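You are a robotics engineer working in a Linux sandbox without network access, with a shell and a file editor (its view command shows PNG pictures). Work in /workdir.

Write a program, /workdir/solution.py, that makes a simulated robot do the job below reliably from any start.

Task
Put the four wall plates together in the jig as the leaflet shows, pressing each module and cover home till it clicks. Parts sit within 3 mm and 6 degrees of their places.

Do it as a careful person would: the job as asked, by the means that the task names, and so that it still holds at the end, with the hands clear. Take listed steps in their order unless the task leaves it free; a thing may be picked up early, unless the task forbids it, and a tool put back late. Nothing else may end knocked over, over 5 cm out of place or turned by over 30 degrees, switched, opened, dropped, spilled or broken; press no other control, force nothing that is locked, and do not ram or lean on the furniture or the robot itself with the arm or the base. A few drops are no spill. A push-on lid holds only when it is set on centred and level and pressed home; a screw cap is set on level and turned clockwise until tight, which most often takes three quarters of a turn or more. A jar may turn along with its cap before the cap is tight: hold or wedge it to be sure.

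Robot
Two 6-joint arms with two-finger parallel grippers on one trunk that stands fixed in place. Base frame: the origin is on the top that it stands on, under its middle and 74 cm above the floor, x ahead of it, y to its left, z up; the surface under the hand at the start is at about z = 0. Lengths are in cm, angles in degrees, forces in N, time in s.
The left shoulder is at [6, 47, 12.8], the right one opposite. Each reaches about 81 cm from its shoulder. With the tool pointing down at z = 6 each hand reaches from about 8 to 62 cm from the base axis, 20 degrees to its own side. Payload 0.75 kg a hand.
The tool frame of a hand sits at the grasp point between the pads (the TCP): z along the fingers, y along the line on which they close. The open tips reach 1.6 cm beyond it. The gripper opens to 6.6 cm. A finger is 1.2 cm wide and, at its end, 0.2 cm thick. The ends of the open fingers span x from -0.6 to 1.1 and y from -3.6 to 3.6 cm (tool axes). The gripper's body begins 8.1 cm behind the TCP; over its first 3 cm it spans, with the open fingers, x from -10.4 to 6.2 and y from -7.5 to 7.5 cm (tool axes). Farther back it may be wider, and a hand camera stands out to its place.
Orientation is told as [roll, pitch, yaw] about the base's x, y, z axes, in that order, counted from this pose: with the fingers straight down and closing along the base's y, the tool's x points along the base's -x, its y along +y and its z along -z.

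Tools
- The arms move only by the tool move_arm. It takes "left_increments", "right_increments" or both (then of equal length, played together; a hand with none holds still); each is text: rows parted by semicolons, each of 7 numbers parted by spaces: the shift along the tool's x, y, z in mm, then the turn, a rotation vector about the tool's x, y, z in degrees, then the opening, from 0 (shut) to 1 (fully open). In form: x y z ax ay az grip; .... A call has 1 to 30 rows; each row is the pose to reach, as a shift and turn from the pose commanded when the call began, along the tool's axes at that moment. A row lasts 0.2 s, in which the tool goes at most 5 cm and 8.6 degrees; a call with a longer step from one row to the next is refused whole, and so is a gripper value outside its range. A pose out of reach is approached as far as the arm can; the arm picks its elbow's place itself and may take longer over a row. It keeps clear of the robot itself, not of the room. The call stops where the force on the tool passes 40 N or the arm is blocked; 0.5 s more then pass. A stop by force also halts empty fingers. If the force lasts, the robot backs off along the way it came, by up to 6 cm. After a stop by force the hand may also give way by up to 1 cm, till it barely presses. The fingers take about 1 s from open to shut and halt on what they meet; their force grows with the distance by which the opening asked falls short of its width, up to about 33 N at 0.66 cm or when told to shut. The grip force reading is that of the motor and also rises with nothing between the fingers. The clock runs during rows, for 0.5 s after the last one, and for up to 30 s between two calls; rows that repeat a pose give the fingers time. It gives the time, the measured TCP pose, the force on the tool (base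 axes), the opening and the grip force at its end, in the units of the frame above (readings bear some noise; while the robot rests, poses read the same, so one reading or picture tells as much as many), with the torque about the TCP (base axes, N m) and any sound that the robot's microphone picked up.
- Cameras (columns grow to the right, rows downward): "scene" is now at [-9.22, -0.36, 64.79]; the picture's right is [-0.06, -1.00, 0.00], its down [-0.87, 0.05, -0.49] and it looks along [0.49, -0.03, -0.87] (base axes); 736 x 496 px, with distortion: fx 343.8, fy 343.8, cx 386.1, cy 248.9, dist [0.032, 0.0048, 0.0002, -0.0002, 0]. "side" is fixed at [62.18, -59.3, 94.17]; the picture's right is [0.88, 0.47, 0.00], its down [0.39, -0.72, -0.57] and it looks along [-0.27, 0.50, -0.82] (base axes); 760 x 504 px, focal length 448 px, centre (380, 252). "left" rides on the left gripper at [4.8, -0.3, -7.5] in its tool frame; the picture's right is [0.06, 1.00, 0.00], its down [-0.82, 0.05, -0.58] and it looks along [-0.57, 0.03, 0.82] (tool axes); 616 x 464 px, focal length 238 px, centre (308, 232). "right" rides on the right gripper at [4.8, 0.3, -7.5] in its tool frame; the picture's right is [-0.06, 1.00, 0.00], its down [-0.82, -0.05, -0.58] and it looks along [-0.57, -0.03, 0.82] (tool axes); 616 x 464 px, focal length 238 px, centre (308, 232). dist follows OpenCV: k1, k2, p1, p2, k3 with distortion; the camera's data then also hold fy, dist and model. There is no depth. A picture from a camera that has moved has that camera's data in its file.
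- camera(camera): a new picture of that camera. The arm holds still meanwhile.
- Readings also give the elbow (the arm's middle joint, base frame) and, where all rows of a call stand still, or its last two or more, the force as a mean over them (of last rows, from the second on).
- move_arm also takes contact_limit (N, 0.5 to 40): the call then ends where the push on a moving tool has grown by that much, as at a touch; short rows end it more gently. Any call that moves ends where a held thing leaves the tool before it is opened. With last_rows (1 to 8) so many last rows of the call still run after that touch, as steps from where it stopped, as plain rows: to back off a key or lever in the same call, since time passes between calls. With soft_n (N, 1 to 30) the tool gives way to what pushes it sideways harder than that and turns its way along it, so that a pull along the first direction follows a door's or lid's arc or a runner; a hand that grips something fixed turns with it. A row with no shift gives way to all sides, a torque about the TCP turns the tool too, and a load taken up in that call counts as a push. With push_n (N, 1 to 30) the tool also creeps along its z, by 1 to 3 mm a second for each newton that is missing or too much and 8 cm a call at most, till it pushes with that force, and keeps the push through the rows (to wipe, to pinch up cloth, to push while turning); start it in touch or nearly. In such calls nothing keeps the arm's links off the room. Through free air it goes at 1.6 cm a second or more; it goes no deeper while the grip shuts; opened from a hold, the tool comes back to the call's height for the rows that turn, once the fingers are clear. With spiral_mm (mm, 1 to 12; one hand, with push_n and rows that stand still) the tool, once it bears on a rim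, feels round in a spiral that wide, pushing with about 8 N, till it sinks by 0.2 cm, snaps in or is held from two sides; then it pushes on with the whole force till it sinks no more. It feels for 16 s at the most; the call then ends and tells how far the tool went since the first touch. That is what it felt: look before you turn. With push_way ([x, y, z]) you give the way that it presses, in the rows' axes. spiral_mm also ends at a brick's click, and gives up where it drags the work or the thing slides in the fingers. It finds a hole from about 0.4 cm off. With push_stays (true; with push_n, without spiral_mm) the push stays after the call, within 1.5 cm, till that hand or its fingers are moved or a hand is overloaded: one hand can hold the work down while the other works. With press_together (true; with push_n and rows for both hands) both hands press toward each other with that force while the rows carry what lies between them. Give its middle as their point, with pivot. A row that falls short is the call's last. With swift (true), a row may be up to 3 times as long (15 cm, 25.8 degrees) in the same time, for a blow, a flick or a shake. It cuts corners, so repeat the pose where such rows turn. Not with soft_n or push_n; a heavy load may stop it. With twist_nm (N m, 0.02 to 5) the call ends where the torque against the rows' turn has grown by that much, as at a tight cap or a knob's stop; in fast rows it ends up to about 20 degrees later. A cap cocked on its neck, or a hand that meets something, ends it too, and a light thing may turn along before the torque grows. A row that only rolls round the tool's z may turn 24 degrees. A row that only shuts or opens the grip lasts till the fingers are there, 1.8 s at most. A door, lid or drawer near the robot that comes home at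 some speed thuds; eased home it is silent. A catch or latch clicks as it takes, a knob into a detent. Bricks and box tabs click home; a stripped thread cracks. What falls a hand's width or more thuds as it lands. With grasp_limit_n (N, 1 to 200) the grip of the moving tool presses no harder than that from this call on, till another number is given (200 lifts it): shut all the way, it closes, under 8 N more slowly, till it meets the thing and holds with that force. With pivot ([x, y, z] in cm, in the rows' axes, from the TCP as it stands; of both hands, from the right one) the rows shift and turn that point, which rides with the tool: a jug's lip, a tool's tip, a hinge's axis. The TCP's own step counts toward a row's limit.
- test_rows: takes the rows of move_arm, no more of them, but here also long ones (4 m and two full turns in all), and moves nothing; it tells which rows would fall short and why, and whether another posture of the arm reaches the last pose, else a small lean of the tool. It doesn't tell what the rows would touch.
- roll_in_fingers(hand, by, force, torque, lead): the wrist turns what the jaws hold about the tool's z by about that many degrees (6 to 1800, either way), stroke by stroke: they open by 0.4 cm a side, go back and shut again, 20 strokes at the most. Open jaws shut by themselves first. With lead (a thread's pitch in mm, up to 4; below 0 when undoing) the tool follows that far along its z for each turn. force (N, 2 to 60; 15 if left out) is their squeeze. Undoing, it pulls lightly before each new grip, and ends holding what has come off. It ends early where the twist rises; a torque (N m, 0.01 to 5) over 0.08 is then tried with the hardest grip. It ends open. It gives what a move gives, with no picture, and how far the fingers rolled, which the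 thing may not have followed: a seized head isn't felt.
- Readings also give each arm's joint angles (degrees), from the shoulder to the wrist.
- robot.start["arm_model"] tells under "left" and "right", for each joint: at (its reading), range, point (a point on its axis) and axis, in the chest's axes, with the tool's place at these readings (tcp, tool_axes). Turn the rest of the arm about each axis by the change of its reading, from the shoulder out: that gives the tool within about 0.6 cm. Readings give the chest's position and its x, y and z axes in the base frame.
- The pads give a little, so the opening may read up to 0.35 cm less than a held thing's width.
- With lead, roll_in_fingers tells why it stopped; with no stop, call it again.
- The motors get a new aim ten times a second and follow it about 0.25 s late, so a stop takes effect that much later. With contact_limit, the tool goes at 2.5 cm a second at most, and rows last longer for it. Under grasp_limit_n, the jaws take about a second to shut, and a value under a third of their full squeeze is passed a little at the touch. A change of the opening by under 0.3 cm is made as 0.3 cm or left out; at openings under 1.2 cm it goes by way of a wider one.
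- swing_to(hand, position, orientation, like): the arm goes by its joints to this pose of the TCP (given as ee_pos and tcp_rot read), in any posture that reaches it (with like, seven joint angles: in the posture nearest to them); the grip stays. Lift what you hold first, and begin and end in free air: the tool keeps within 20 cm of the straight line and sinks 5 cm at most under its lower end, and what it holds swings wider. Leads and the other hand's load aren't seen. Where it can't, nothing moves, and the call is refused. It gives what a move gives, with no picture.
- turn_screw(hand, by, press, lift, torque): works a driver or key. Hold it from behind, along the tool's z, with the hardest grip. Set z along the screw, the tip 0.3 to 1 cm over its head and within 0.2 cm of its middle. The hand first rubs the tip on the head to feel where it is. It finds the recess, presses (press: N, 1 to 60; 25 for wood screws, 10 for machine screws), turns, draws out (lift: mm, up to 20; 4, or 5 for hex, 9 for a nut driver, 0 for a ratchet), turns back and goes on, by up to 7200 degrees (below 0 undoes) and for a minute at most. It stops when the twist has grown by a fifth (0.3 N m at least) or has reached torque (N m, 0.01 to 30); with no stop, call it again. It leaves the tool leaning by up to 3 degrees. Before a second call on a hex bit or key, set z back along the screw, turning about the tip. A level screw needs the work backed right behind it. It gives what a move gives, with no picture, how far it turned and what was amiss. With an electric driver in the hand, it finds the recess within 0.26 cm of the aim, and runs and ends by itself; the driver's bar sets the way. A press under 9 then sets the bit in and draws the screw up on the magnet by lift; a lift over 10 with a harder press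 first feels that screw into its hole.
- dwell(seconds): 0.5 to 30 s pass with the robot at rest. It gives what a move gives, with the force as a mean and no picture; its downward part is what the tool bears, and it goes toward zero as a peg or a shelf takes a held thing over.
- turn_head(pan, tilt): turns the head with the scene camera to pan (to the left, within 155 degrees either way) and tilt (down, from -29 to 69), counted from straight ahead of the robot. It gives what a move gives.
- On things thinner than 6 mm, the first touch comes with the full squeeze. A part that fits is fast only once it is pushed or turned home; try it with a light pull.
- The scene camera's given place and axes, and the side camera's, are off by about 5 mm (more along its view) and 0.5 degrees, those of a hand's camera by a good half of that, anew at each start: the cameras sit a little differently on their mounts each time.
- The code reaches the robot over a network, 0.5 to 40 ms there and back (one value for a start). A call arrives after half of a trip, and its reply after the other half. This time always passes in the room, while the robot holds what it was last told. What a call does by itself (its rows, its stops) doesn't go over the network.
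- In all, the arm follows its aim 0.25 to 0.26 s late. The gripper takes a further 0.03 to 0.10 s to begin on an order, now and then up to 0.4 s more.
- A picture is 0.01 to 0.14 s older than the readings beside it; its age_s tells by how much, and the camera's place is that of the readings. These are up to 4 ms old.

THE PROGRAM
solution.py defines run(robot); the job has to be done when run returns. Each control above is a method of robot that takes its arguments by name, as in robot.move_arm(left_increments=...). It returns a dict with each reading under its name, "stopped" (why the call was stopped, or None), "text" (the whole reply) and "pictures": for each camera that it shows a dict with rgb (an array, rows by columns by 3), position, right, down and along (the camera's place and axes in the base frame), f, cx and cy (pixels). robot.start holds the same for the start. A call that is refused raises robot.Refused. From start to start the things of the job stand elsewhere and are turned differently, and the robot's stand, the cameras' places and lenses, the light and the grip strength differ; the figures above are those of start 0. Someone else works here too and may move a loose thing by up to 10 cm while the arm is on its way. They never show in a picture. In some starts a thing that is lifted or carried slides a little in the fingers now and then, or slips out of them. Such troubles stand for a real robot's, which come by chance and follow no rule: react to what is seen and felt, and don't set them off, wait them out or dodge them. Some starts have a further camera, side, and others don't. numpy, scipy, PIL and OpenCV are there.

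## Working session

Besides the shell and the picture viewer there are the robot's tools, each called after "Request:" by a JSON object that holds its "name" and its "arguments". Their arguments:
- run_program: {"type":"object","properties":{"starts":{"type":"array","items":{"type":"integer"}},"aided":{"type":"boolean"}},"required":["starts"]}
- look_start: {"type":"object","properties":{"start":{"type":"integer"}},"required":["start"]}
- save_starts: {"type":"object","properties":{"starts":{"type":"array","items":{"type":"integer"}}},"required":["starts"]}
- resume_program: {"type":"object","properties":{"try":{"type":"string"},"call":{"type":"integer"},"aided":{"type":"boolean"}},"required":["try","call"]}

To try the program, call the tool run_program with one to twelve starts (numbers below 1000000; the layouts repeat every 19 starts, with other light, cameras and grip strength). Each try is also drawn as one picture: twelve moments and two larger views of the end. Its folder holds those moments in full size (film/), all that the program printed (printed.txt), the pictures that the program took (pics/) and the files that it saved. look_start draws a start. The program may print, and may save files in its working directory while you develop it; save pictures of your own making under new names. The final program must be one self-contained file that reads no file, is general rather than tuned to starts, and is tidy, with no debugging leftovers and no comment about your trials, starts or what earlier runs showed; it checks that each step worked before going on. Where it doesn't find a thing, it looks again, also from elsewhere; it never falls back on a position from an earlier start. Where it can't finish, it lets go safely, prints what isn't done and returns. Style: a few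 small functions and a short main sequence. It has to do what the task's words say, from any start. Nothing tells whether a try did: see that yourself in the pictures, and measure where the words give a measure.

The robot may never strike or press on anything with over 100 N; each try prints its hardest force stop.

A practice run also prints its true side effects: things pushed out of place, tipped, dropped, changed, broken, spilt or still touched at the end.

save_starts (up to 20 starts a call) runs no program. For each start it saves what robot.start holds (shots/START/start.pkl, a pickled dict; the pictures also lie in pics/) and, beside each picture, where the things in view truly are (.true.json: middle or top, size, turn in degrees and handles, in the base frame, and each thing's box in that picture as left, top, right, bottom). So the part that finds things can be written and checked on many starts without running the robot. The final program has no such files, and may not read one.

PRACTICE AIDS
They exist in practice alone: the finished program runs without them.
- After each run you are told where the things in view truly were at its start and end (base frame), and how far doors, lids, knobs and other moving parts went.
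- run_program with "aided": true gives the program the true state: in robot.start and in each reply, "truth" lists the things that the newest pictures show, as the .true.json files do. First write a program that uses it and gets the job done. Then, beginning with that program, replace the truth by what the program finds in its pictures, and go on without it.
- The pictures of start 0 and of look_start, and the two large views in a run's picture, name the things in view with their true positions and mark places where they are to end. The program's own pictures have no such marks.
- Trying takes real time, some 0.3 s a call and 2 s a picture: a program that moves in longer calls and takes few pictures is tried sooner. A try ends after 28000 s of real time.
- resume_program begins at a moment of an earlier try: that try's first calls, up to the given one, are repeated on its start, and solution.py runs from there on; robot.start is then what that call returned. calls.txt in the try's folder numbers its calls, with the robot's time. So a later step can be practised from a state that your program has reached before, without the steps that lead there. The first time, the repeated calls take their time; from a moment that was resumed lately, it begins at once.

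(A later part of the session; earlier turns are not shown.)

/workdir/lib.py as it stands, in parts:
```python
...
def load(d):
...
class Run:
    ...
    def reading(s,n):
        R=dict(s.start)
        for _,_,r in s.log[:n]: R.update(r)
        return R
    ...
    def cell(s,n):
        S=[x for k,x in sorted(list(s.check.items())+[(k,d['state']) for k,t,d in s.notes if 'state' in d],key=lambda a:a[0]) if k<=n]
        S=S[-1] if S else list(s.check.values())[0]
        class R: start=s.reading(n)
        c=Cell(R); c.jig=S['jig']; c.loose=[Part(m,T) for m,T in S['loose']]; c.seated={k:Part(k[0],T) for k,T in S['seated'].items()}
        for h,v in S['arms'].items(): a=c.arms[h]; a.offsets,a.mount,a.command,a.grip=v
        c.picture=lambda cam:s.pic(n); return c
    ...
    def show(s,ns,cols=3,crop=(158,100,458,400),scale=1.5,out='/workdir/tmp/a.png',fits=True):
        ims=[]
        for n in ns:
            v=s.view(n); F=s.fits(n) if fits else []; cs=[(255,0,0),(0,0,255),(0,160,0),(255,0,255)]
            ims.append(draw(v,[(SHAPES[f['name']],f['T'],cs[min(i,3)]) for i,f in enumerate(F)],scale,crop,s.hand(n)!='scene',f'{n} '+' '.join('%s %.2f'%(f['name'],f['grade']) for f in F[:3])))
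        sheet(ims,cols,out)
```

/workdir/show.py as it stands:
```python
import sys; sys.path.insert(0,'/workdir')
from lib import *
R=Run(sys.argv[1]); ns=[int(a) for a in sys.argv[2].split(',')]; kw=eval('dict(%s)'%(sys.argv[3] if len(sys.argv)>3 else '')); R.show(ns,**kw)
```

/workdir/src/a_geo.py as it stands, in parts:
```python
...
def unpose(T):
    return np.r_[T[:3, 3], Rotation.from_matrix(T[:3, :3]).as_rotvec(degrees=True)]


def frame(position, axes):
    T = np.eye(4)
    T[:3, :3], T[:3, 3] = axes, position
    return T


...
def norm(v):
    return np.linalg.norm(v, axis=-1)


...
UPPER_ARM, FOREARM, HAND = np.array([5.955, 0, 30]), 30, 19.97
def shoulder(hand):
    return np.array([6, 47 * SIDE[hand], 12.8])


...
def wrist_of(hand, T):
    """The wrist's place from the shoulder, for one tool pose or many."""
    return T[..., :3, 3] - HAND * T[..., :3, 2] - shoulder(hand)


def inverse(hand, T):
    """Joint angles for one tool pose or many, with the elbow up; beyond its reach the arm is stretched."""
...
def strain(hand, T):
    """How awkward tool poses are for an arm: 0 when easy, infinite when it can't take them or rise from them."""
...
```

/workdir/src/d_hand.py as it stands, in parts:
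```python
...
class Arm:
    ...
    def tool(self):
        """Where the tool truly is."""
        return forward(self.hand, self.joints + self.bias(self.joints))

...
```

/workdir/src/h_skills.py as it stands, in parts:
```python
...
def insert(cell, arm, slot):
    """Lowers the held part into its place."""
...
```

```bash
cd /workdir; cat > ins.sh <<'EOF'
#!/bin/bash
# prints the notes of a run between two calls
awk -v a=$2 -v b=$3 '$1>=a && $1<=b' runs/${1%_*}_*${1#*_}/notes.txt | sed 's/  */ /g; s/\[ /[/g' | cut -c1-170
EOF
chmod +x ins.sh; for r in 1901 1905; do awk '/=====/{m=($0!~/grey|orange|teal|purple/)} /done set_down/{p=0} / seat /{p=m} /=====/{p=0} p' runs/008_start$r/notes.txt | sed 's/  */ /g; s/\[ /[/g' | cut -c1-150; done | head -120; ./ins.sh 008_1904 84 101
```

```text
213 seat ('switch', 0, 0) [-0.06 0.08 0.22 -0. 0.02 -0.03]
214 slide left to [32.36 6.69 5.62] miss [0. 0.03 0.09] F [0.9, -1.2, 3.6]
215 held switch grade 1.28 w 4.08 grasp [-0. 0.01 0.22 -0.23 -0.94 0.06]
215 seat ('switch', 0, 0) [-0.06 0.05 0.24 0.04 0.04 -0.03]
216 slide left to [32.36 6.66 3.34] miss [-0.05 0.13 -0.53] F [-0.4, -0.3, 9.5]
216 done insert 
217 slide left to [32.36 6.66 2.59] miss [-0.1 0.17 -1.07] F [-1.2, -1.3, 16.2]
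218 slide left to [32.46 6.49 3.71] miss [0.02 -0.06 -0.11] F [-3.6, 5.9, -2.5]
219 width 5.4 -> 5.38
220 slide left to [32.34 6.65 6.64] miss [0. -0. -0.02] F [-0.2, 0.0, -4.0]
221 width 2.6 -> 2.57
222 slide left to [32.34 6.65 5.64] miss [-0.03 0. 0.04] F [1.1, -1.4, 2.7]
225 TEXT heard: snap
226 slide left to [32.34 6.65 7.64] miss [-0.02 -0.01 -0.1 ] F [-0.4, -0.7, -4.5]
226 done press False
227 slide left to [32.34 6.65 7.41] miss [-0.03 -0.02 0.12] F [0.3, -1.9, 3.6]
262 seat ('dimmer', 1, 0) [0.05 0.03 0.23 -0.12 0.09 0.03]
263 slide right to [32.44 -1.97 5.56] miss [-0.11 0.17 0.08] F [1.5, -0.6, 2.8]
264 slide right to [32.44 -1.97 5.56] miss [-0.08 0.07 0.02] F [5.4, 7.8, -3.9]
265 held dimmer grade 1.43 w 4.08 grasp [0.02 -0. 0.29 0.11 -0.23 0.08]
265 seat ('dimmer', 1, 0) [0.03 0.02 0.25 -0.1 0.05 0.06]
266 slide right to [32.42 -1.98 5.58] miss [-0.11 0.07 -0.04] F [-5.6, -10.8, -1.6]
267 slide right to [32.42 -1.98 5.58] miss [-0.08 0.1 -0.03] F [1.7, 0.9, -0.6]
268 slide right to [32.42 -1.98 5.58] miss [-0.07 0.09 -0.03] F [1.6, 1.2, -0.7]
269 slide right to [32.42 -1.98 5.58] miss [-0.06 0.09 -0.02] F [0.3, 1.0, -0.1]
270 slide right to [32.42 -1.98 5.58] miss [0.01 0.16 -0.06] F [-4.1, -7.6, -1.9]
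271 slide right to [32.42 -1.98 3.28] miss [-0.05 -0. -0.57] F [-1.0, -0.8, 9.2]
271 done insert 
272 slide right to [32.42 -1.98 2.53] miss [-0.04 -0.05 -1.09] F [0.4, 2.2, 16.3]
273 slide right to [32.46 -1.93 3.67] miss [0.03 0. -0.1 ] F [1.5, 1.3, -1.7]
274 width 5.4 -> 5.38
275 slide right to [32.44 -1.97 6.3 ] miss [0.12 -0.05 -0.02] F [0.3, 2.1, -5.1]
276 width 2.6 -> 2.57
277 slide right to [32.44 -1.97 5.3 ] miss [-0. 0.08 0.03] F [0.6, -0.6, 2.8]
279 TEXT heard: snap
281 slide right to [32.44 -1.97 7.3 ] miss [0.02 -0.02 -0.2 ] F [-1.6, -0.1, -4.5]
281 done press False
282 slide right to [32.44 -1.97 7.43] miss [0.08 0.01 0.01] F [-7.6, -11.7, -1.5]
316 seat ('socket', 2, 0) [-0.03 0.05 0.35 0.01 -0.03 -0.1 ]
317 slide right to [31.88 -10.51 7.01] miss [0.11 0.04 0.07] F [2.4, 0.7, 2.6]
318 held socket grade 1.66 w 4.08 grasp [-0.06 0.04 -0.85 0.16 21.35 0.25]
318 seat ('socket', 2, 0) [-0.04 0.01 0.35 -0.01 0.02 -0.07]
319 slide right to [31.87 -10.54 7.06] miss [0.08 -0.08 -0.05] F [-6.3, -6.9, -1.2]
320 slide right to [31.87 -10.54 7.06] miss [0.13 -0. 0. ] F [6.7, 8.4, -0.5]
321 slide right to [31.87 -10.54 7.06] miss [0.07 -0.05 -0.02] F [-4.9, -4.3, -2.0]
322 slide right to [31.87 -10.54 7.06] miss [0.02 -0.11 -0. ] F [3.4, 4.7, 1.1]
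323 slide right to [31.87 -10.54 7.06] miss [0.07 -0.01 -0.05] F [2.6, 4.2, 1.8]
324 slide right to [31.87 -10.54 4.76] miss [0.05 -0.06 -0.59] F [0.9, -0.1, 8.7]
324 done insert 
325 slide right to [31.87 -10.54 4.01] miss [-0.06 -0.03 -1.27] F [-0.6, -1.1, 18.2]
326 slide right to [31.93 -10.51 5.33] miss [0.03 0.06 -0.05] F [2.4, 1.2, -2.1]
327 width 5.4 -> 5.38
328 slide right to [32.37 -10.58 6.4 ] miss [-0.01 0.06 -0.02] F [6.5, 8.5, -1.6]
329 width 2.6 -> 2.57
330 slide right to [32.37 -10.58 5.4 ] miss [0.06 0.05 -0.04] F [-0.5, -1.6, 4.1]
334 slide right to [32.37 -10.58 7.4 ] miss [0.2 -0.13 0. ] F [-0.2, 0.3, -4.8]
334 done press False
335 slide right to [32.37 -10.58 7.52] miss [0.2 -0.11 0.09] F [-0.4, -0.9, -4.9]
209 seat ('switch', 0, 0) [-0.04 0.04 0.2 0.01 0.01 -0.01]
210 slide left to [31.48 6.08 5.59] miss [-0.18 -0.04 -0.09] F [3.3, -5.5, -0.6]
211 slide left to [31.48 6.08 5.59] miss [-0.12 0.04 0.03] F [4.5, -7.7, -1.2]
212 held switch grade 1.45 w 4.07 grasp [0.06 0.01 0.2 0. -1.57 0.19]
212 seat ('switch', 0, 0) [-0.03 0.01 0.19 -0.03 -0.02 -0.03]
213 slide left to [31.49 6.06 5.6 ] miss [-0.08 -0.08 0. ] F [6.5, -9.4, -2.4]
214 slide left to [31.49 6.06 5.6 ] miss [-0.01 -0.06 0.02] F [2.4, -3.0, -0.6]
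215 slide left to [31.49 6.06 5.6 ] miss [0.02 -0.2 0.19] F [0.3, 0.7, -3.2]
216 slide left to [31.49 6.06 5.6 ] miss [-0.07 0.2 -0.19] F [-3.1, 4.0, -1.3]
217 slide left to [31.49 6.06 5.6 ] miss [-0.08 -0.01 0.06] F [2.9, -5.6, 0.6]
218 slide left to [31.49 6.06 3.3 ] miss [-0. 0.16 -0.54] F [-0.4, 0.9, 8.9]
218 done insert 
219 slide left to [31.49 6.06 2.55] miss [-0.02 0.16 -1.13] F [-4.1, 3.4, 16.3]
220 slide left to [31.5 5.91 3.74] miss [0.01 0.01 -0.15] F [-3.5, 5.8, -2.5]
221 width 5.4 -> 5.38
222 slide left to [31.5 6.05 6.59] miss [-0.01 0.05 -0.14] F [0.2, -0.1, -4.4]
223 width 2.6 -> 2.58
224 slide left to [31.5 6.05 5.59] miss [0.16 -0.1 0.05] F [-1.0, 2.4, 2.2]
225 slide left to [31.5 6.05 5.59] miss [-0.01 0.02 -0.09] F [-5.6, 9.9, 0.0]
227 TEXT heard: snap
229 slide left to [31.5 6.05 7.59] miss [0.01 0.01 -0.06] F [0.3, -0.8, -4.3]
229 done press False
230 slide left to [31.5 6.05 7.37] miss [0.04 -0.11 0.11] F [0.7, -0.2, 3.1]
264 seat ('dimmer', 1, 0) [-0.11 0.03 0.22 0.04 0. -0. ]
265 slide right to [31.32 -2.54 5.7 ] miss [0.03 0.08 0.17] F [0.8, 0.5, 2.9]
266 held dimmer grade 1.17 w 4.07 grasp [0.07 -0.01 0.15 -0.03 -0.78 0.23]
266 seat ('dimmer', 1, 0) [-0.13 0.03 0.2 0. -0.07 0. ]
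267 slide right to [31.31 -2.53 5.67] miss [0.01 -0.03 -0.05] F [5.4, 8.4, -3.0]
268 slide right to [31.31 -2.53 3.37] miss [-0.03 -0.04 -0.58] F [-0.5, 0.9, 8.9]
268 done insert 
269 slide right to [31.31 -2.53 2.62] miss [-0.02 -0.06 -1.1 ] F [-5.5, -10.7, 13.1]
270 slide right to [31.33 -2.47 3.77] miss [0.02 0.01 -0. ] F [-2.4, -4.3, -3.6]
271 width 5.4 -> 5.38
272 slide right to [31.35 -2.53 6.25] miss [0.07 -0.15 -0.2 ] F [-0.9, 0.1, -5.3]
273 width 2.6 -> 2.58
274 slide right to [31.35 -2.53 5.25] miss [0.15 0.01 0.01] F [0.4, 2.2, 3.2]
275 slide right to [31.35 -2.53 5.25] miss [0.18 0.05 0.02] F [-7.6, -10.3, -0.9]
276 slide right to [31.35 -2.53 5.25] miss [-0.1 -0.22 0.13] F [-3.7, -5.1, 0.6]
277 slide right to [31.35 -2.53 5.25] miss [0.09 0.06 0.08] F [8.2, 13.2, -0.8]
280 TEXT heard: snap
281 slide right to [31.35 -2.53 7.25] miss [0.04 -0.06 -0.01] F [-0.7, -0.3, -4.7]
281 done press False
282 slide right to [31.36 -2.53 7.38] miss [0.02 -0.04 0.07] F [-6.0, -9.0, -1.4]
299 seat ('socket', 2, 0) [-0.08 0.07 0.19 -0.02 0.02 0.1 ]
300 slide right to [30.84 -11.07 6.88] miss [0.09 0.04 -0.01] F [-6.9, -6.0, -0.6]
301 held socket grade 1.68 w 4.07 grasp [-0.02 0.03 -0.89 0.22 20.87 0.08]
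301 seat ('socket', 2, 0) [-0.08 0.06 0.17 -0. 0.06 0.1 ]
302 slide right to [30.84 -11.07 6.92] miss [0.17 0.09 0.06] F [-8.6, -7.9, -1.2]
303 slide right to [30.84 -11.07 6.92] miss [-0.01 0.08 0.03] F [-8.0, -9.1, -1.2]
304 slide right to [30.84 -11.07 6.92] miss [0.05 -0.06 -0.01] F [7.1, 8.0, -1.1]
305 slide right to [30.84 -11.07 6.92] miss [0.16 0.05 0.11] F [7.9, 8.4, -2.0]
306 slide right to [30.84 -11.07 6.92] miss [0.06 -0.03 0.04] F [-8.0, -8.7, -2.1]
307 slide right to [30.84 -11.07 4.62] miss [0.03 0. -0.51] F [0.0, -1.0, 10.3]
307 done insert 
308 slide right to [30.84 -11.07 3.87] miss [-0.05 -0.06 -1.2 ] F [5.2, 3.2, 17.5]
309 slide right to [30.89 -11.02 5.11] miss [0.08 0.1 -0.1 ] F [-3.2, -2.9, -2.5]
310 width 5.4 -> 5.38
311 slide right to [31.37 -11.1 6.22] miss [-0. 0. -0.04] F [7.4, 8.6, 0.7]
312 width 2.6 -> 2.58
313 slide right to [31.37 -11.1 5.22] miss [0.06 -0.04 -0.13] F [1.6, 0.7, 7.1]
317 slide right to [31.37 -11.1 7.22] miss [-0.02 -0.01 -0. ] F [-1.1, -1.7, -4.2]
317 done press False
84 plan teal [28.7 21.72 1. ] left cost 0.6 w 5.2 open 6.4 tilt 30 [15.5 -14.24 0. -0. -0. -120. ] (False,)
86 travel left to [28.7 21.72 4.51] miss [0.03 -0.19 -0.22]
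87 done look_closely 
88 plan teal [28.66 21.66 1.13] left cost 0.6 w 5.2 open 6.4 tilt 30 [15.5 -14.24 0. -0. -0. -120. ] (True,)
88 done approach 
89 slide left to [28.66 21.66 2.98] miss [-0.05 -0.21 0.09] F [0.9, -0.4, 2.8]
90 slide left to [28.66 21.66 2.98] miss [-0.14 0.09 -0.18] F [0.6, -0.5, -4.2]
91 slide left to [28.66 21.66 2.98] miss [-0.09 -0.1 -0.09] F [2.7, -4.8, 0.0]
92 slide left to [28.66 21.66 1.28] miss [-0.01 -0.13 0.03] F [1.4, -0.3, 3.5]
93 width 0.0 -> 5.07
94 slide left to [28.61 21.91 4.64] miss [-0. 0.09 -0.18] F [0.7, -1.3, -4.1]
95 held teal grade 1.70 w 5.07 grasp [0.68 -0. 0.21 0.03 -30.26 -0.34]
95 done take 
97 TEXT left hand out of reach, approached as far as the arm can: row 15 (row 15: the arm would meet the robot's body; short by 0.8 cm and 4.0 degrees)
98 REFUSED swing_to it found no way there; nothing moved
98 SETBACK in swing it found no way there; nothing moved
98 SETBACK in travel it found no way there; nothing moved
98 SETBACK in set_down it found no way there; nothing moved
99 slide left to [16.21 -13.92 6.51] miss [-0.19 -0.25 0.49] F [-1.0, -2.1, -5.1]
100 TEXT left hand out of reach, approached as far as the arm can: row 4 (row 4: the arm would meet the robot's body; short by 0.6 cm and 2.0 degrees)
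101 REFUSED swing_to it found no way there; nothing moved
101 SETBACK in swing it found no way there; nothing moved
101 SETBACK in travel it found no way there; nothing moved
101 SETBACK in set_down it found no way there; nothing moved
101 EXCEPTION Traceback (most recent call last):
```

```bash
cd /workdir; grep -h "socket" runs/008_start190[135]/notes.txt | sed 's/  */ /g; s/\[ /[/g' | cut -c1-150; grep -A14 "('dimmer', 1, 0)" runs/008_start1903/notes.txt | head -3;  grep "plan dimmer\|SETBACK in app\|survey" runs/008_start1903/notes.txt | sed 's/  */ /g; s/\[ /[/g' | cut -c1-150 | sed -n 5,22p; python3 - <<'EOF'
import sys; sys.path.insert(0,'/workdir')
from lib import *
for r in('008_1901','008_1905'):
    R=Run(r)
    for i,(n,k,x) in enumerate(R.log):
        if 'snap' in x.get('text',''):
            h='left' if 'left_increments' in k else 'right'; print(r,i+1,[(R.log[j][2][h+'_wrist_force'][2],R.log[j][2][h+'_ee_pos'][2]) for j in range(i-2,i+2) if h+'_ee_pos' in R.log[j][2]],[kk for kk in x if 'hear' in kk], x.get('heard'))
EOF
```

```text
283 ===== ('socket', 2, 0)
286 plan socket [38.76 -26.9 1.04] right cost 1.3 w 4.18 open 5.4 tilt 30 [43. -13.8 0. 0. 0. 120. ] (False,)
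289 plan socket [38.66 -26.54 1.24] right cost 0.7 w 4.18 open 5.4 tilt 30 [43. -13.8 0. 0. 0. 120. ] (True,)
296 held socket grade 1.55 w 4.08 grasp [0.84 0.04 0.04 0.15 -52.66 -0.08]
299 held socket grade 1.55 w 4.08 grasp [0.77 0.01 0.12 -0.01 -54.09 -0.21]
305 plan socket [43. -13.8 1.53] right cost 0.0 w 4.18 open 5.4 tilt 0 final (False,)
308 plan socket [42.88 -13.85 1.73] right cost 0.0 w 4.18 open 5.4 tilt 0 final (True,)
313 held socket grade 1.77 w 4.08 grasp [-0.1 0.02 -0.57 0.09 20.5 0.2 ]
316 held socket grade 1.69 w 4.08 grasp [-0.06 0.04 -0.8 0.2 21.3 0.22]
316 seat ('socket', 2, 0) [-0.03 0.05 0.35 0.01 -0.03 -0.1 ]
318 held socket grade 1.66 w 4.08 grasp [-0.06 0.04 -0.85 0.16 21.35 0.25]
318 seat ('socket', 2, 0) [-0.04 0.01 0.35 -0.01 0.02 -0.07]
433 ===== ('socket', 2, 0)
436 plan socket [44.55 -17.01 1.04] right cost 0.8 w 4.18 open 5.4 tilt 30 [43. 8.91 0. 0. 0. 90. ] (False,)
439 plan socket [44.5 -17.15 1.21] right cost 0.8 w 4.18 open 5.4 tilt 30 [43. 8.91 0. 0. 0. 90. ] (True,)
444 held socket grade 1.77 w 4.08 grasp [-0.6 -0. 0.61 0.17 56.47 0.06]
447 held socket grade 1.73 w 4.08 grasp [-0.6 -0. 0.59 0.17 56.4 0.02]
453 plan socket [43. 8.91 1.53] left cost 0.0 w 4.18 open 5.4 tilt 0 final (False,)
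460 plan socket [42.96 8.62 1.61] left cost 0.0 w 4.18 open 5.4 tilt 0 final (True,)
465 held socket grade 1.76 w 4.08 grasp [-0.14 -0.01 -0.76 -0.13 21.35 -0.01]
467 held socket grade 1.73 w 4.08 grasp [-0.13 -0.04 -0.94 -0.33 22.63 -0.12]
467 seat ('socket', 2, 0) [0.02 -0. 0.27 0.03 0.01 0.26]
469 held socket grade 1.71 w 4.08 grasp [-0.14 -0.06 -0.96 -0.4 22.73 -0.07]
469 seat ('socket', 2, 0) [0.04 -0.04 0.25 0.03 0.01 0.2 ]
283 ===== ('socket', 2, 0)
286 plan socket [30.04 -34.07 1.53] right cost 0.0 w 4.18 open 5.4 tilt 0 final (False,)
290 plan socket [30.14 -33.87 1.61] right cost 0.0 w 4.18 open 5.4 tilt 0 final (True,)
296 held socket grade 1.79 w 4.07 grasp [-0.03 0.02 -0.63 0.15 19.16 0.04]
299 held socket grade 1.69 w 4.07 grasp [-0.02 0.02 -0.84 0.19 20.71 0.09]
299 seat ('socket', 2, 0) [-0.08 0.07 0.19 -0.02 0.02 0.1 ]
301 held socket grade 1.68 w 4.07 grasp [-0.02 0.03 -0.89 0.22 20.87 0.08]
301 seat ('socket', 2, 0) [-0.08 0.06 0.17 -0. 0.06 0.1 ]
209 ===== ('dimmer', 1, 0)
210   travel left to [25.65 48.   30.4 ] miss [0.08 0.   0.37]
211 survey 15 loose 5 seated t 301.6
154 survey 16 loose 4 seated t 214.2
211 survey 15 loose 5 seated t 301.6
212 plan dimmer [42.81 -2.22 1.08] right cost 0.2 w 4.18 open 5.4 tilt 10 [42.48 -5.51 0.91 -54.97 71.64 59.99] (False,)
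216 plan dimmer [42.8 -2.34 1.22] right cost 0.2 w 4.18 open 5.4 tilt 10 [42.48 -5.51 0.91 -54.97 71.64 59.99] (True,)
230 plan dimmer [43. -3.59 1.08] left cost 0.8 w 4.18 open 5.4 tilt 30 [38. 28.91 0. 0. 0. 180. ] (False,)
235 SETBACK in approach the dimmer is not where it was
240 survey 15 loose 5 seated t 365.6
241 plan dimmer [49.04 2.45 1.14] left cost 1.2 w 4.18 open 5.4 tilt 20 [42.48 9.49 0.91 -54.97 71.64 59.99] (False,)
245 plan dimmer [48.9 2.19 1.12] right cost 3.9 w 4.18 open 5.4 tilt 30 [43. 11.41 0. 0. 0. 90. ] (False,)
252 plan dimmer [49.08 2.48 1.24] left cost 1.1 w 4.18 open 5.4 tilt 20 [42.48 9.49 0.91 -54.97 71.64 59.99] (False,)
258 plan dimmer [48.87 2.18 1.19] right cost 3.9 w 4.18 open 5.4 tilt 30 [43. 11.41 0. 0. 0. 90. ] (False,)
258 SETBACK in approach the dimmer looks different from each side
263 survey 15 loose 5 seated t 421.9
264 plan dimmer [48.87 2.18 1.19] right cost 3.9 w 4.18 open 5.4 tilt 30 [43. 11.41 0. 0. 0. 90. ] (False,)
269 plan dimmer [49.06 2.49 1.29] left cost 1.0 w 4.18 open 5.4 tilt 20 [42.48 9.49 0.91 -54.97 71.64 59.99] (False,)
276 plan dimmer [48.89 2.18 1.17] right cost 3.8 w 4.18 open 5.4 tilt 30 [43. 11.41 0. 0. 0. 90. ] (False,)
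283 plan dimmer [49.07 2.48 1.25] left cost 1.0 w 4.18 open 5.4 tilt 20 [42.48 9.49 0.91 -54.97 71.64 59.99] (False,)
283 SETBACK in approach the dimmer looks different from each side
008_1901 225 [(14.6, 6.68), (19.1, 6.61), (18.3, 6.11), (-4.5, 9.28)] ['heard'] snap
008_1901 279 [(2.8, 6.39), (14.4, 5.91), (13.4, 5.38), (18.3, 5.34)] ['heard'] snap
008_1905 227 [(0.0, 7.24), (15.4, 6.69), (12.7, 6.17), (21.7, 6.13)] ['heard'] snap
008_1905 280 [(14.6, 6.62), (20.2, 6.53), (18.2, 6.0), (-4.7, 9.1)] ['heard'] snap
```

```bash
cd /workdir; python3 show.py 008_1901 307,313,318,336,212,215 "cols=3,crop=(208,110,408,280),scale=2.8"
```

```text
Traceback (most recent call last):
  File "/workdir/show.py", line 3, in <module>
    R=Run(sys.argv[1]); ns=[int(a) for a in sys.argv[2].split(',')]; kw=eval('dict(%s)'%(sys.argv[3] if len(sys.argv)>3 else '')); R.show(ns,**kw)
                                                                                                                                   ~~~~~~^^^^^^^^^
  File "/workdir/lib.py", line 68, in show
    v=s.view(n); F=s.fits(n) if fits else []; cs=[(255,0,0),(0,0,255),(0,160,0),(255,0,255)]
  File "/workdir/lib.py", line 64, in view
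    c=s.cell(n); return c.overview() if s.hand(n)=='scene' else c.arms[s.hand(n)].look()
                                        ~~~~~~^^^
  File "/workdir/lib.py", line 50, in hand
    def hand(s,n): return s.log[n-1][1]['camera']
                          ~~~~~~~~~~~~~^^^^^^^^^^
KeyError: 'camera'
```

View /workdir/tmp/a.png

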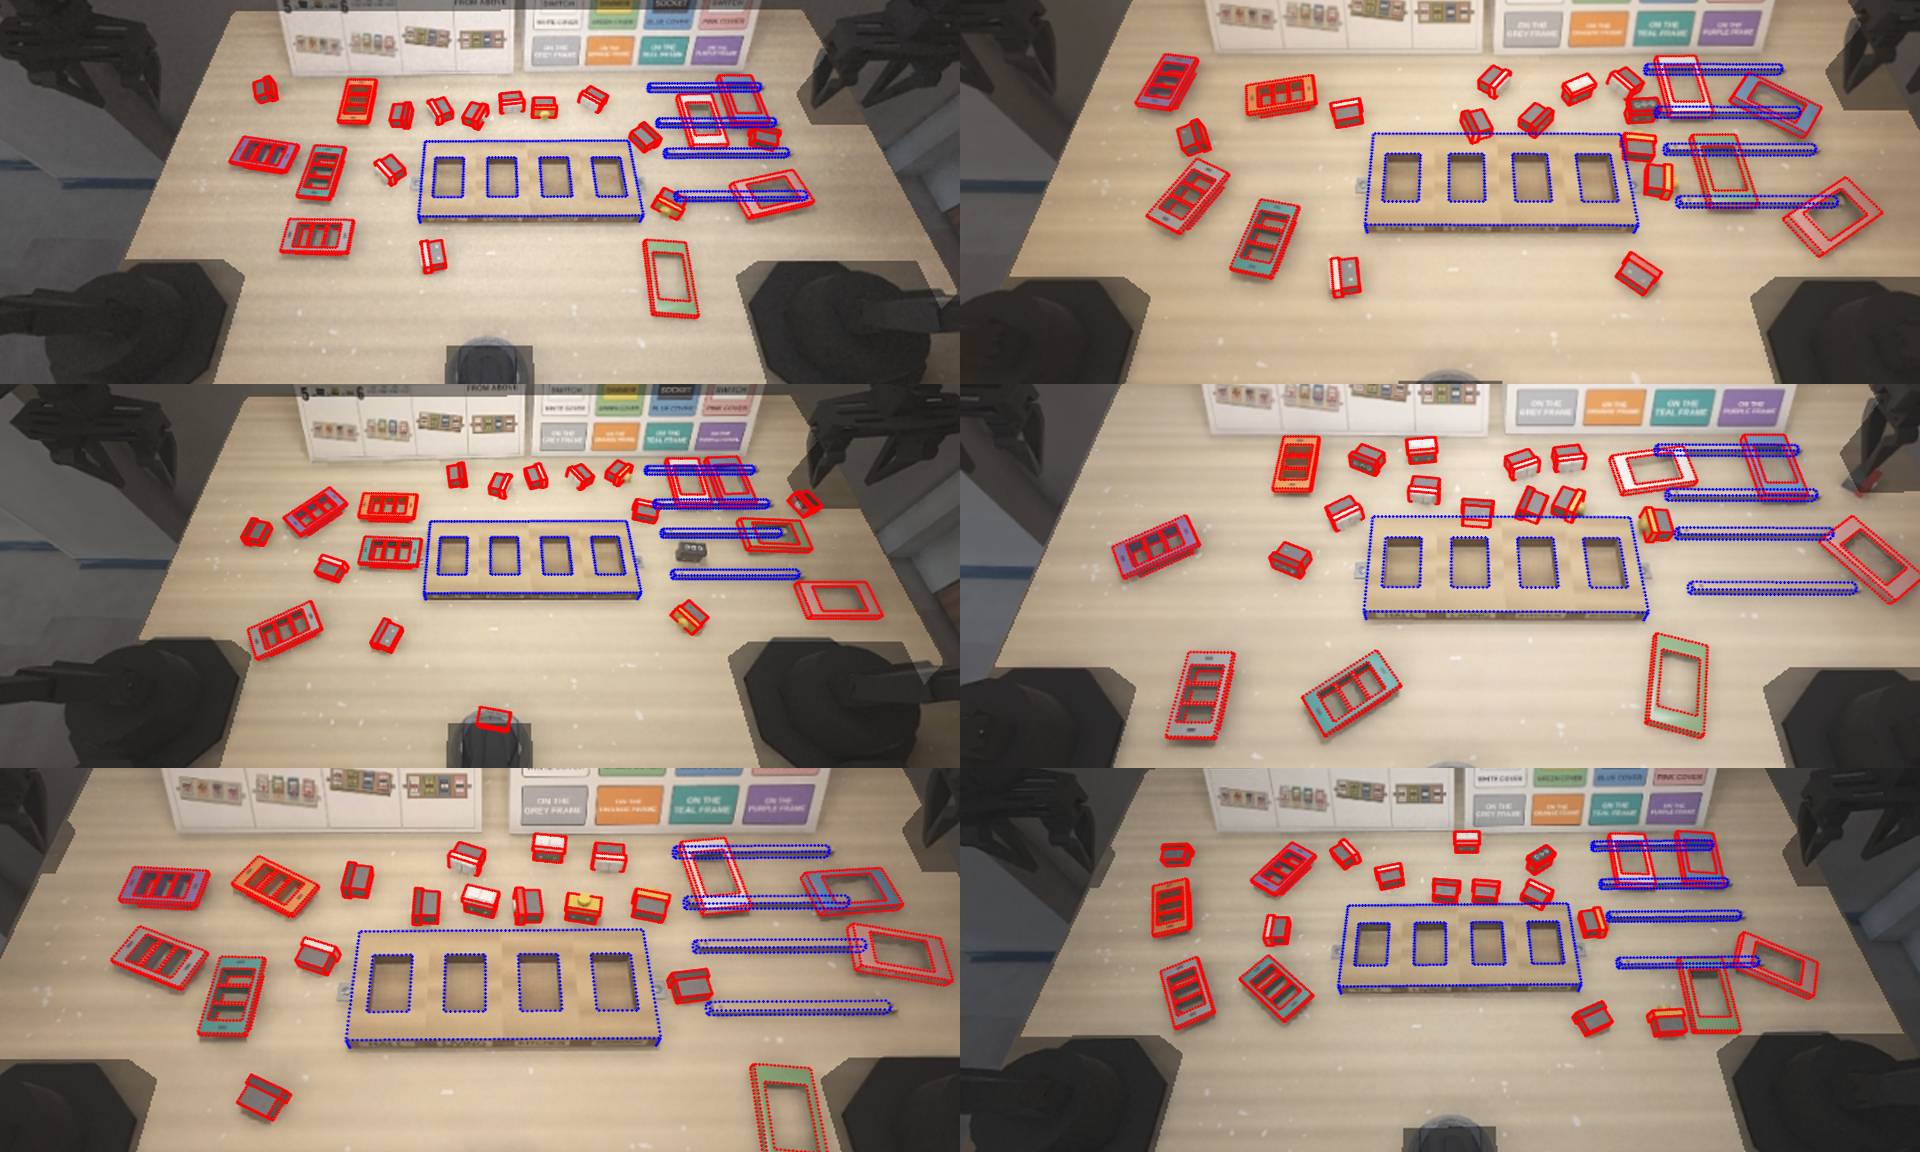

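```bash
cd /workdir; sed -i 's/^        for n in ns:$/        for n in [max(k for k in s.files if k<=n) for n in ns]:/' lib.py; python3 show.py 008_1901 307,313,318,336,212,215 "cols=3,crop=(208,110,408,280),scale=2.8"
```

```text
(no output)
```

View /workdir/tmp/a.png

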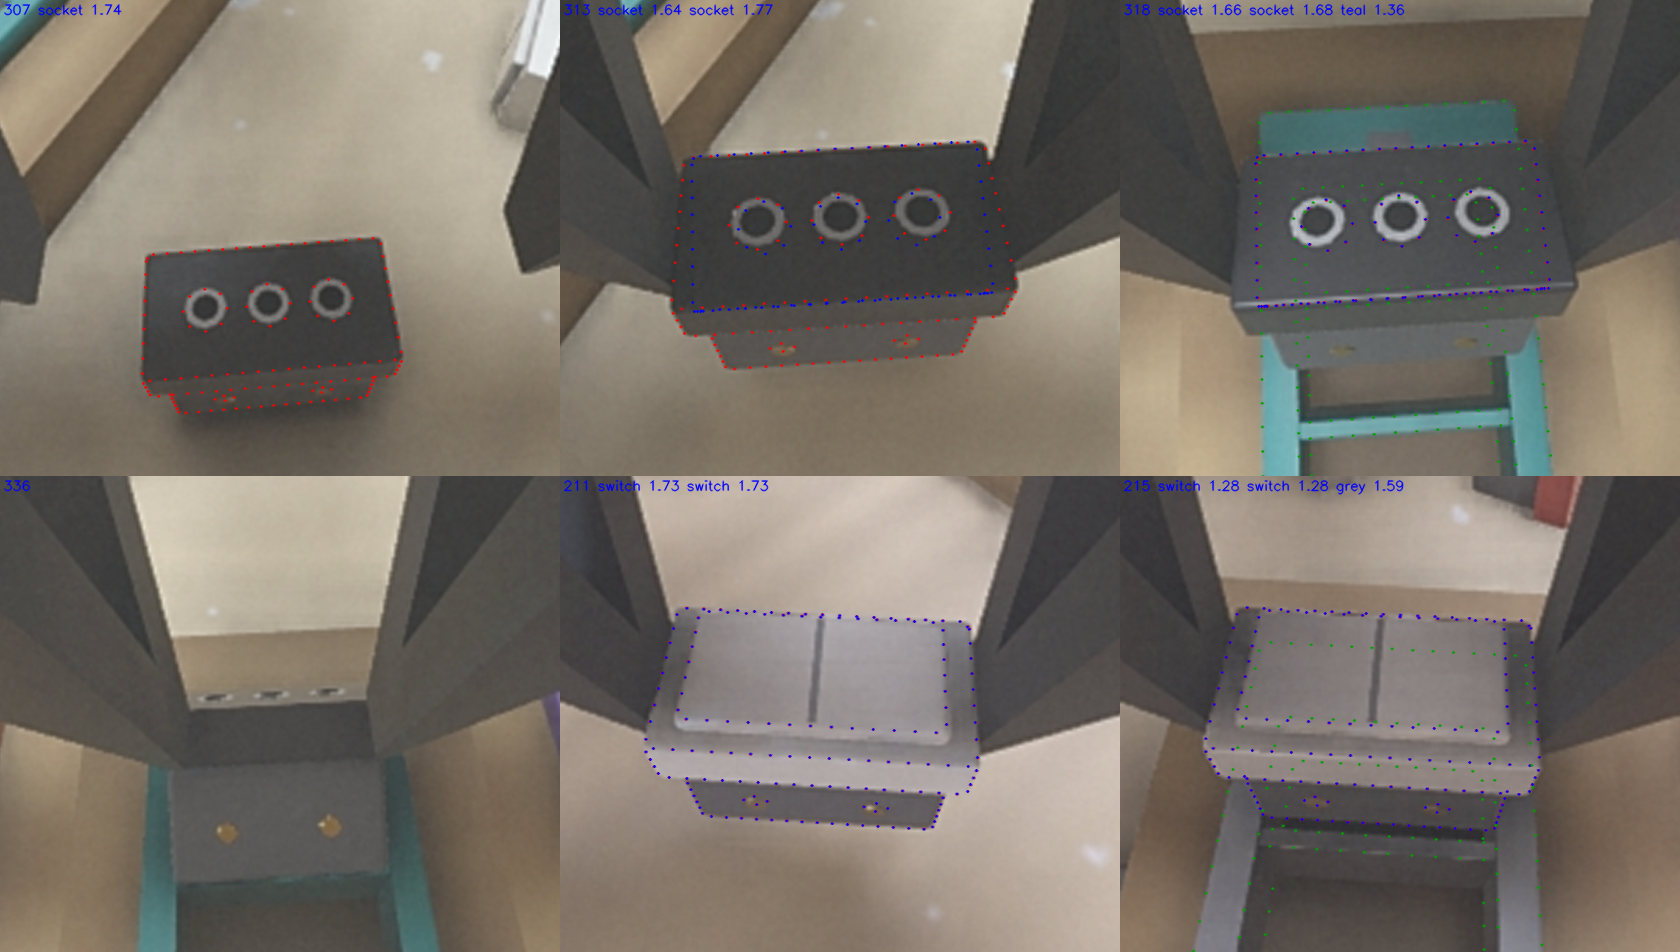

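```bash
cd /workdir; cat > /tmp/k1.py <<'EOF'
import sys; sys.path.insert(0,'/workdir')
from lib import *
X=[]
for f in glob.glob('runs/006_*/keep.pkl'):
    for p,R,t in pickle.load(open(f,'rb')): X.append((frame(p,R),'body' in t,t))
T=np.array([x[0] for x in X]); bad=np.array([x[1] for x in X]); q=inverse('right',T); st=strain('right',T); print(len(X),bad.sum(),'bad but allowed',(bad&(st<np.inf)).sum(),'bad & cheap',(bad&(st<.6)).sum(),'good but banned',(~bad&(st==np.inf)).sum())
W=T[:,:3,3]-HAND*T[:,:3,2]
for i in np.flatnonzero(bad&(st<np.inf)):
    w=W[i]-shoulder('right'); print(T[i,:3,3],'w',W[i],'q',q[i].round(),'st %.1f'%st[i],'foot %.0f %.0f %.0f'%tuple(norm((w+k*T[i,:3,2])[:2]) for k in(0,10,20)),X[i][2][X[i][2].find('short'):][:34])
R=Run('008_1904'); c=R.cell(97); print(c.arms['left'].joints, c.arms['left'].offsets, R.reading(97)['left_joint angles'], unpose(c.arms['left'].tool))
R=Run('007_1902'); c=R.cell(149); print(c.arms['right'].joints, c.arms['right'].tool[:3,3], wrist_of('right',c.arms['right'].tool))
EOF
python3 /tmp/k1.py
```

```text
900 431 bad but allowed 21 bad & cheap 1 good but banned 145
[ 21.51 -47.08   2.  ] w [ 19.64 -63.33  13.45] q [-50.   9. 150.  39.  70.  16.] st 1.8 foot 21 17 16 short: row 1 (row 1: the arm would
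[ 21.91 -47.44   2.  ] w [ 21.91 -47.44  21.97] q [ -2. -22. 156.   0.  46.  82.] st 2.0 foot 16 16 16 short: row 1 (row 1: the arm would
[ 21.87 -49.18   2.  ] w [ 21.87 -49.18  21.97] q [ -8. -22. 156.   0.  46. -87.] st 2.0 foot 16 16 16 short: row 1 (row 1: the arm would
[ 15.6 -37.2   2. ] w [ 14.27 -20.89  13.45] q [ 72.  15. 137. -18.  81. -10.] st 0.1 foot 27 20 14 short: row 1 (row 1: the arm would
[ 21.26 -47.81   2.  ] w [ 23.31 -31.58  13.45] q [ 42.  11. 146. -34.  73. -15.] st 1.2 foot 23 18 15 short: row 1 (row 1: the arm would
[ 10.58 -29.72   4.  ] w [ 23.87 -39.26  15.45] q [ 23.   2. 153.  48.  70.  23.] st 1.8 foot 19 17 18 short: row 1 (row 1: the arm would
[ 21.62 -47.47   2.  ] w [ 25.41 -51.    21.29] q [ -12.  -12.  150.    9.   56. -155.] st 1.2 foot 20 18 16 short: row 1 (row 1: the arm would
[ 20.56 -40.54   2.  ] w [ 18.06 -30.87  19.29] q [ 53.  -7. 150. -27.  60. -33.] st 1.4 foot 20 17 16 short: row 1 (row 1: the arm would
[ 14.16 -31.11   4.  ] w [ 16.8  -35.56  23.29] q [ 47. -25. 155.  20.  48.  93.] st 1.8 foot 16 17 18 short: row 1 (row 1: the arm would
[ 26.32 -47.33   4.  ] w [ 15.37 -35.18  15.45] q [ 52.  -4. 162. -67.  61. -25.] st 2.4 foot 15 16 20 short: row 1 (row 1: the arm would
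[ 18.08 -40.68   4.  ] w [ 24.51 -55.73  15.45] q [-25.   3. 151.  34.  76.  17.] st 2.5 foot 20 15 14 short: row 1 (row 1: the arm would
[ 14.97 -33.47   2.  ] w [ 14.97 -33.47  21.97] q [ 56. -21. 155.   0.  46. 102.] st 1.9 foot 16 16 16 short: row 1 (row 1: the arm would
[ 20.53 -42.03   2.  ] w [ 25.37 -50.76  19.29] q [-11.  -8. 151.  26.  60.  32.] st 1.7 foot 20 17 15 short: row 1 (row 1: the arm would
[ 29.56 -36.38   4.  ] w [ 15.5  -37.62  18.12] q [ 45. -17. 164. -99.  27. -50.] st 1.8 foot 13 19 26 short: row 1 (row 1: the arm would
[ 21.99 -38.52   4.  ] w [ 11.58 -28.99  18.12] q [ 73.  -7. 154. -45.  65. -33.] st 1.7 foot 19 17 18 short: row 1 (row 1: the arm would
[ 19.75 -44.73   4.  ] w [ 24.6  -46.5   23.29] q [  2. -19. 150.   6.  63.  18.] st 1.9 foot 19 16 14 short: row 1 (row 1: the arm would
[ 22.2  -43.08   4.  ] w [ 22.2  -43.08  23.97] q [ 14. -24. 153.   0.  52. -77.] st 1.7 foot 17 17 17 short: row 1 (row 1: the arm would
[ 22.05 -46.89   2.  ] w [ 22.05 -46.89  21.97] q [  0. -21. 156.   0.  46. -91.] st 2.0 foot 16 16 16 short: row 1 (row 1: the arm would
[ 15.58 -32.94   4.  ] w [ 15.58 -32.94  23.97] q [ 56. -23. 152.   0.  51. 105.] st 1.5 foot 17 17 17 short: row 1 (row 1: the arm would
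[ 17.81 -40.37   4.  ] w [ 25.43 -46.82  21.29] q [   1.  -13.  150.   21.   68. -151.] st 2.1 foot 19 16 14 short: row 1 (row 1: the arm would
[ 22.02 -37.01   2.  ] w [ 25.37 -50.73  16.12] q [-11.   0. 153.  48.  60.  29.] st 1.3 foot 20 18 19 short: row 1 (row 1: the arm would
[-76.44  45.1   59.53 -17.67  55.21  50.83] [ 2.89 -1.19  1.2  -7.38  1.67  1.58] [76.5, 45.2, 0.0, 59.4, 17.6, 55.3, -50.8] [ 16.48 -13.52   5.08 137.2   86.47 -37.51]
[ 76.75  15.09 106.16  -2.62  57.94  48.44] [15.53 -9.28  4.75] [ 9.47 37.74 11.92]
```

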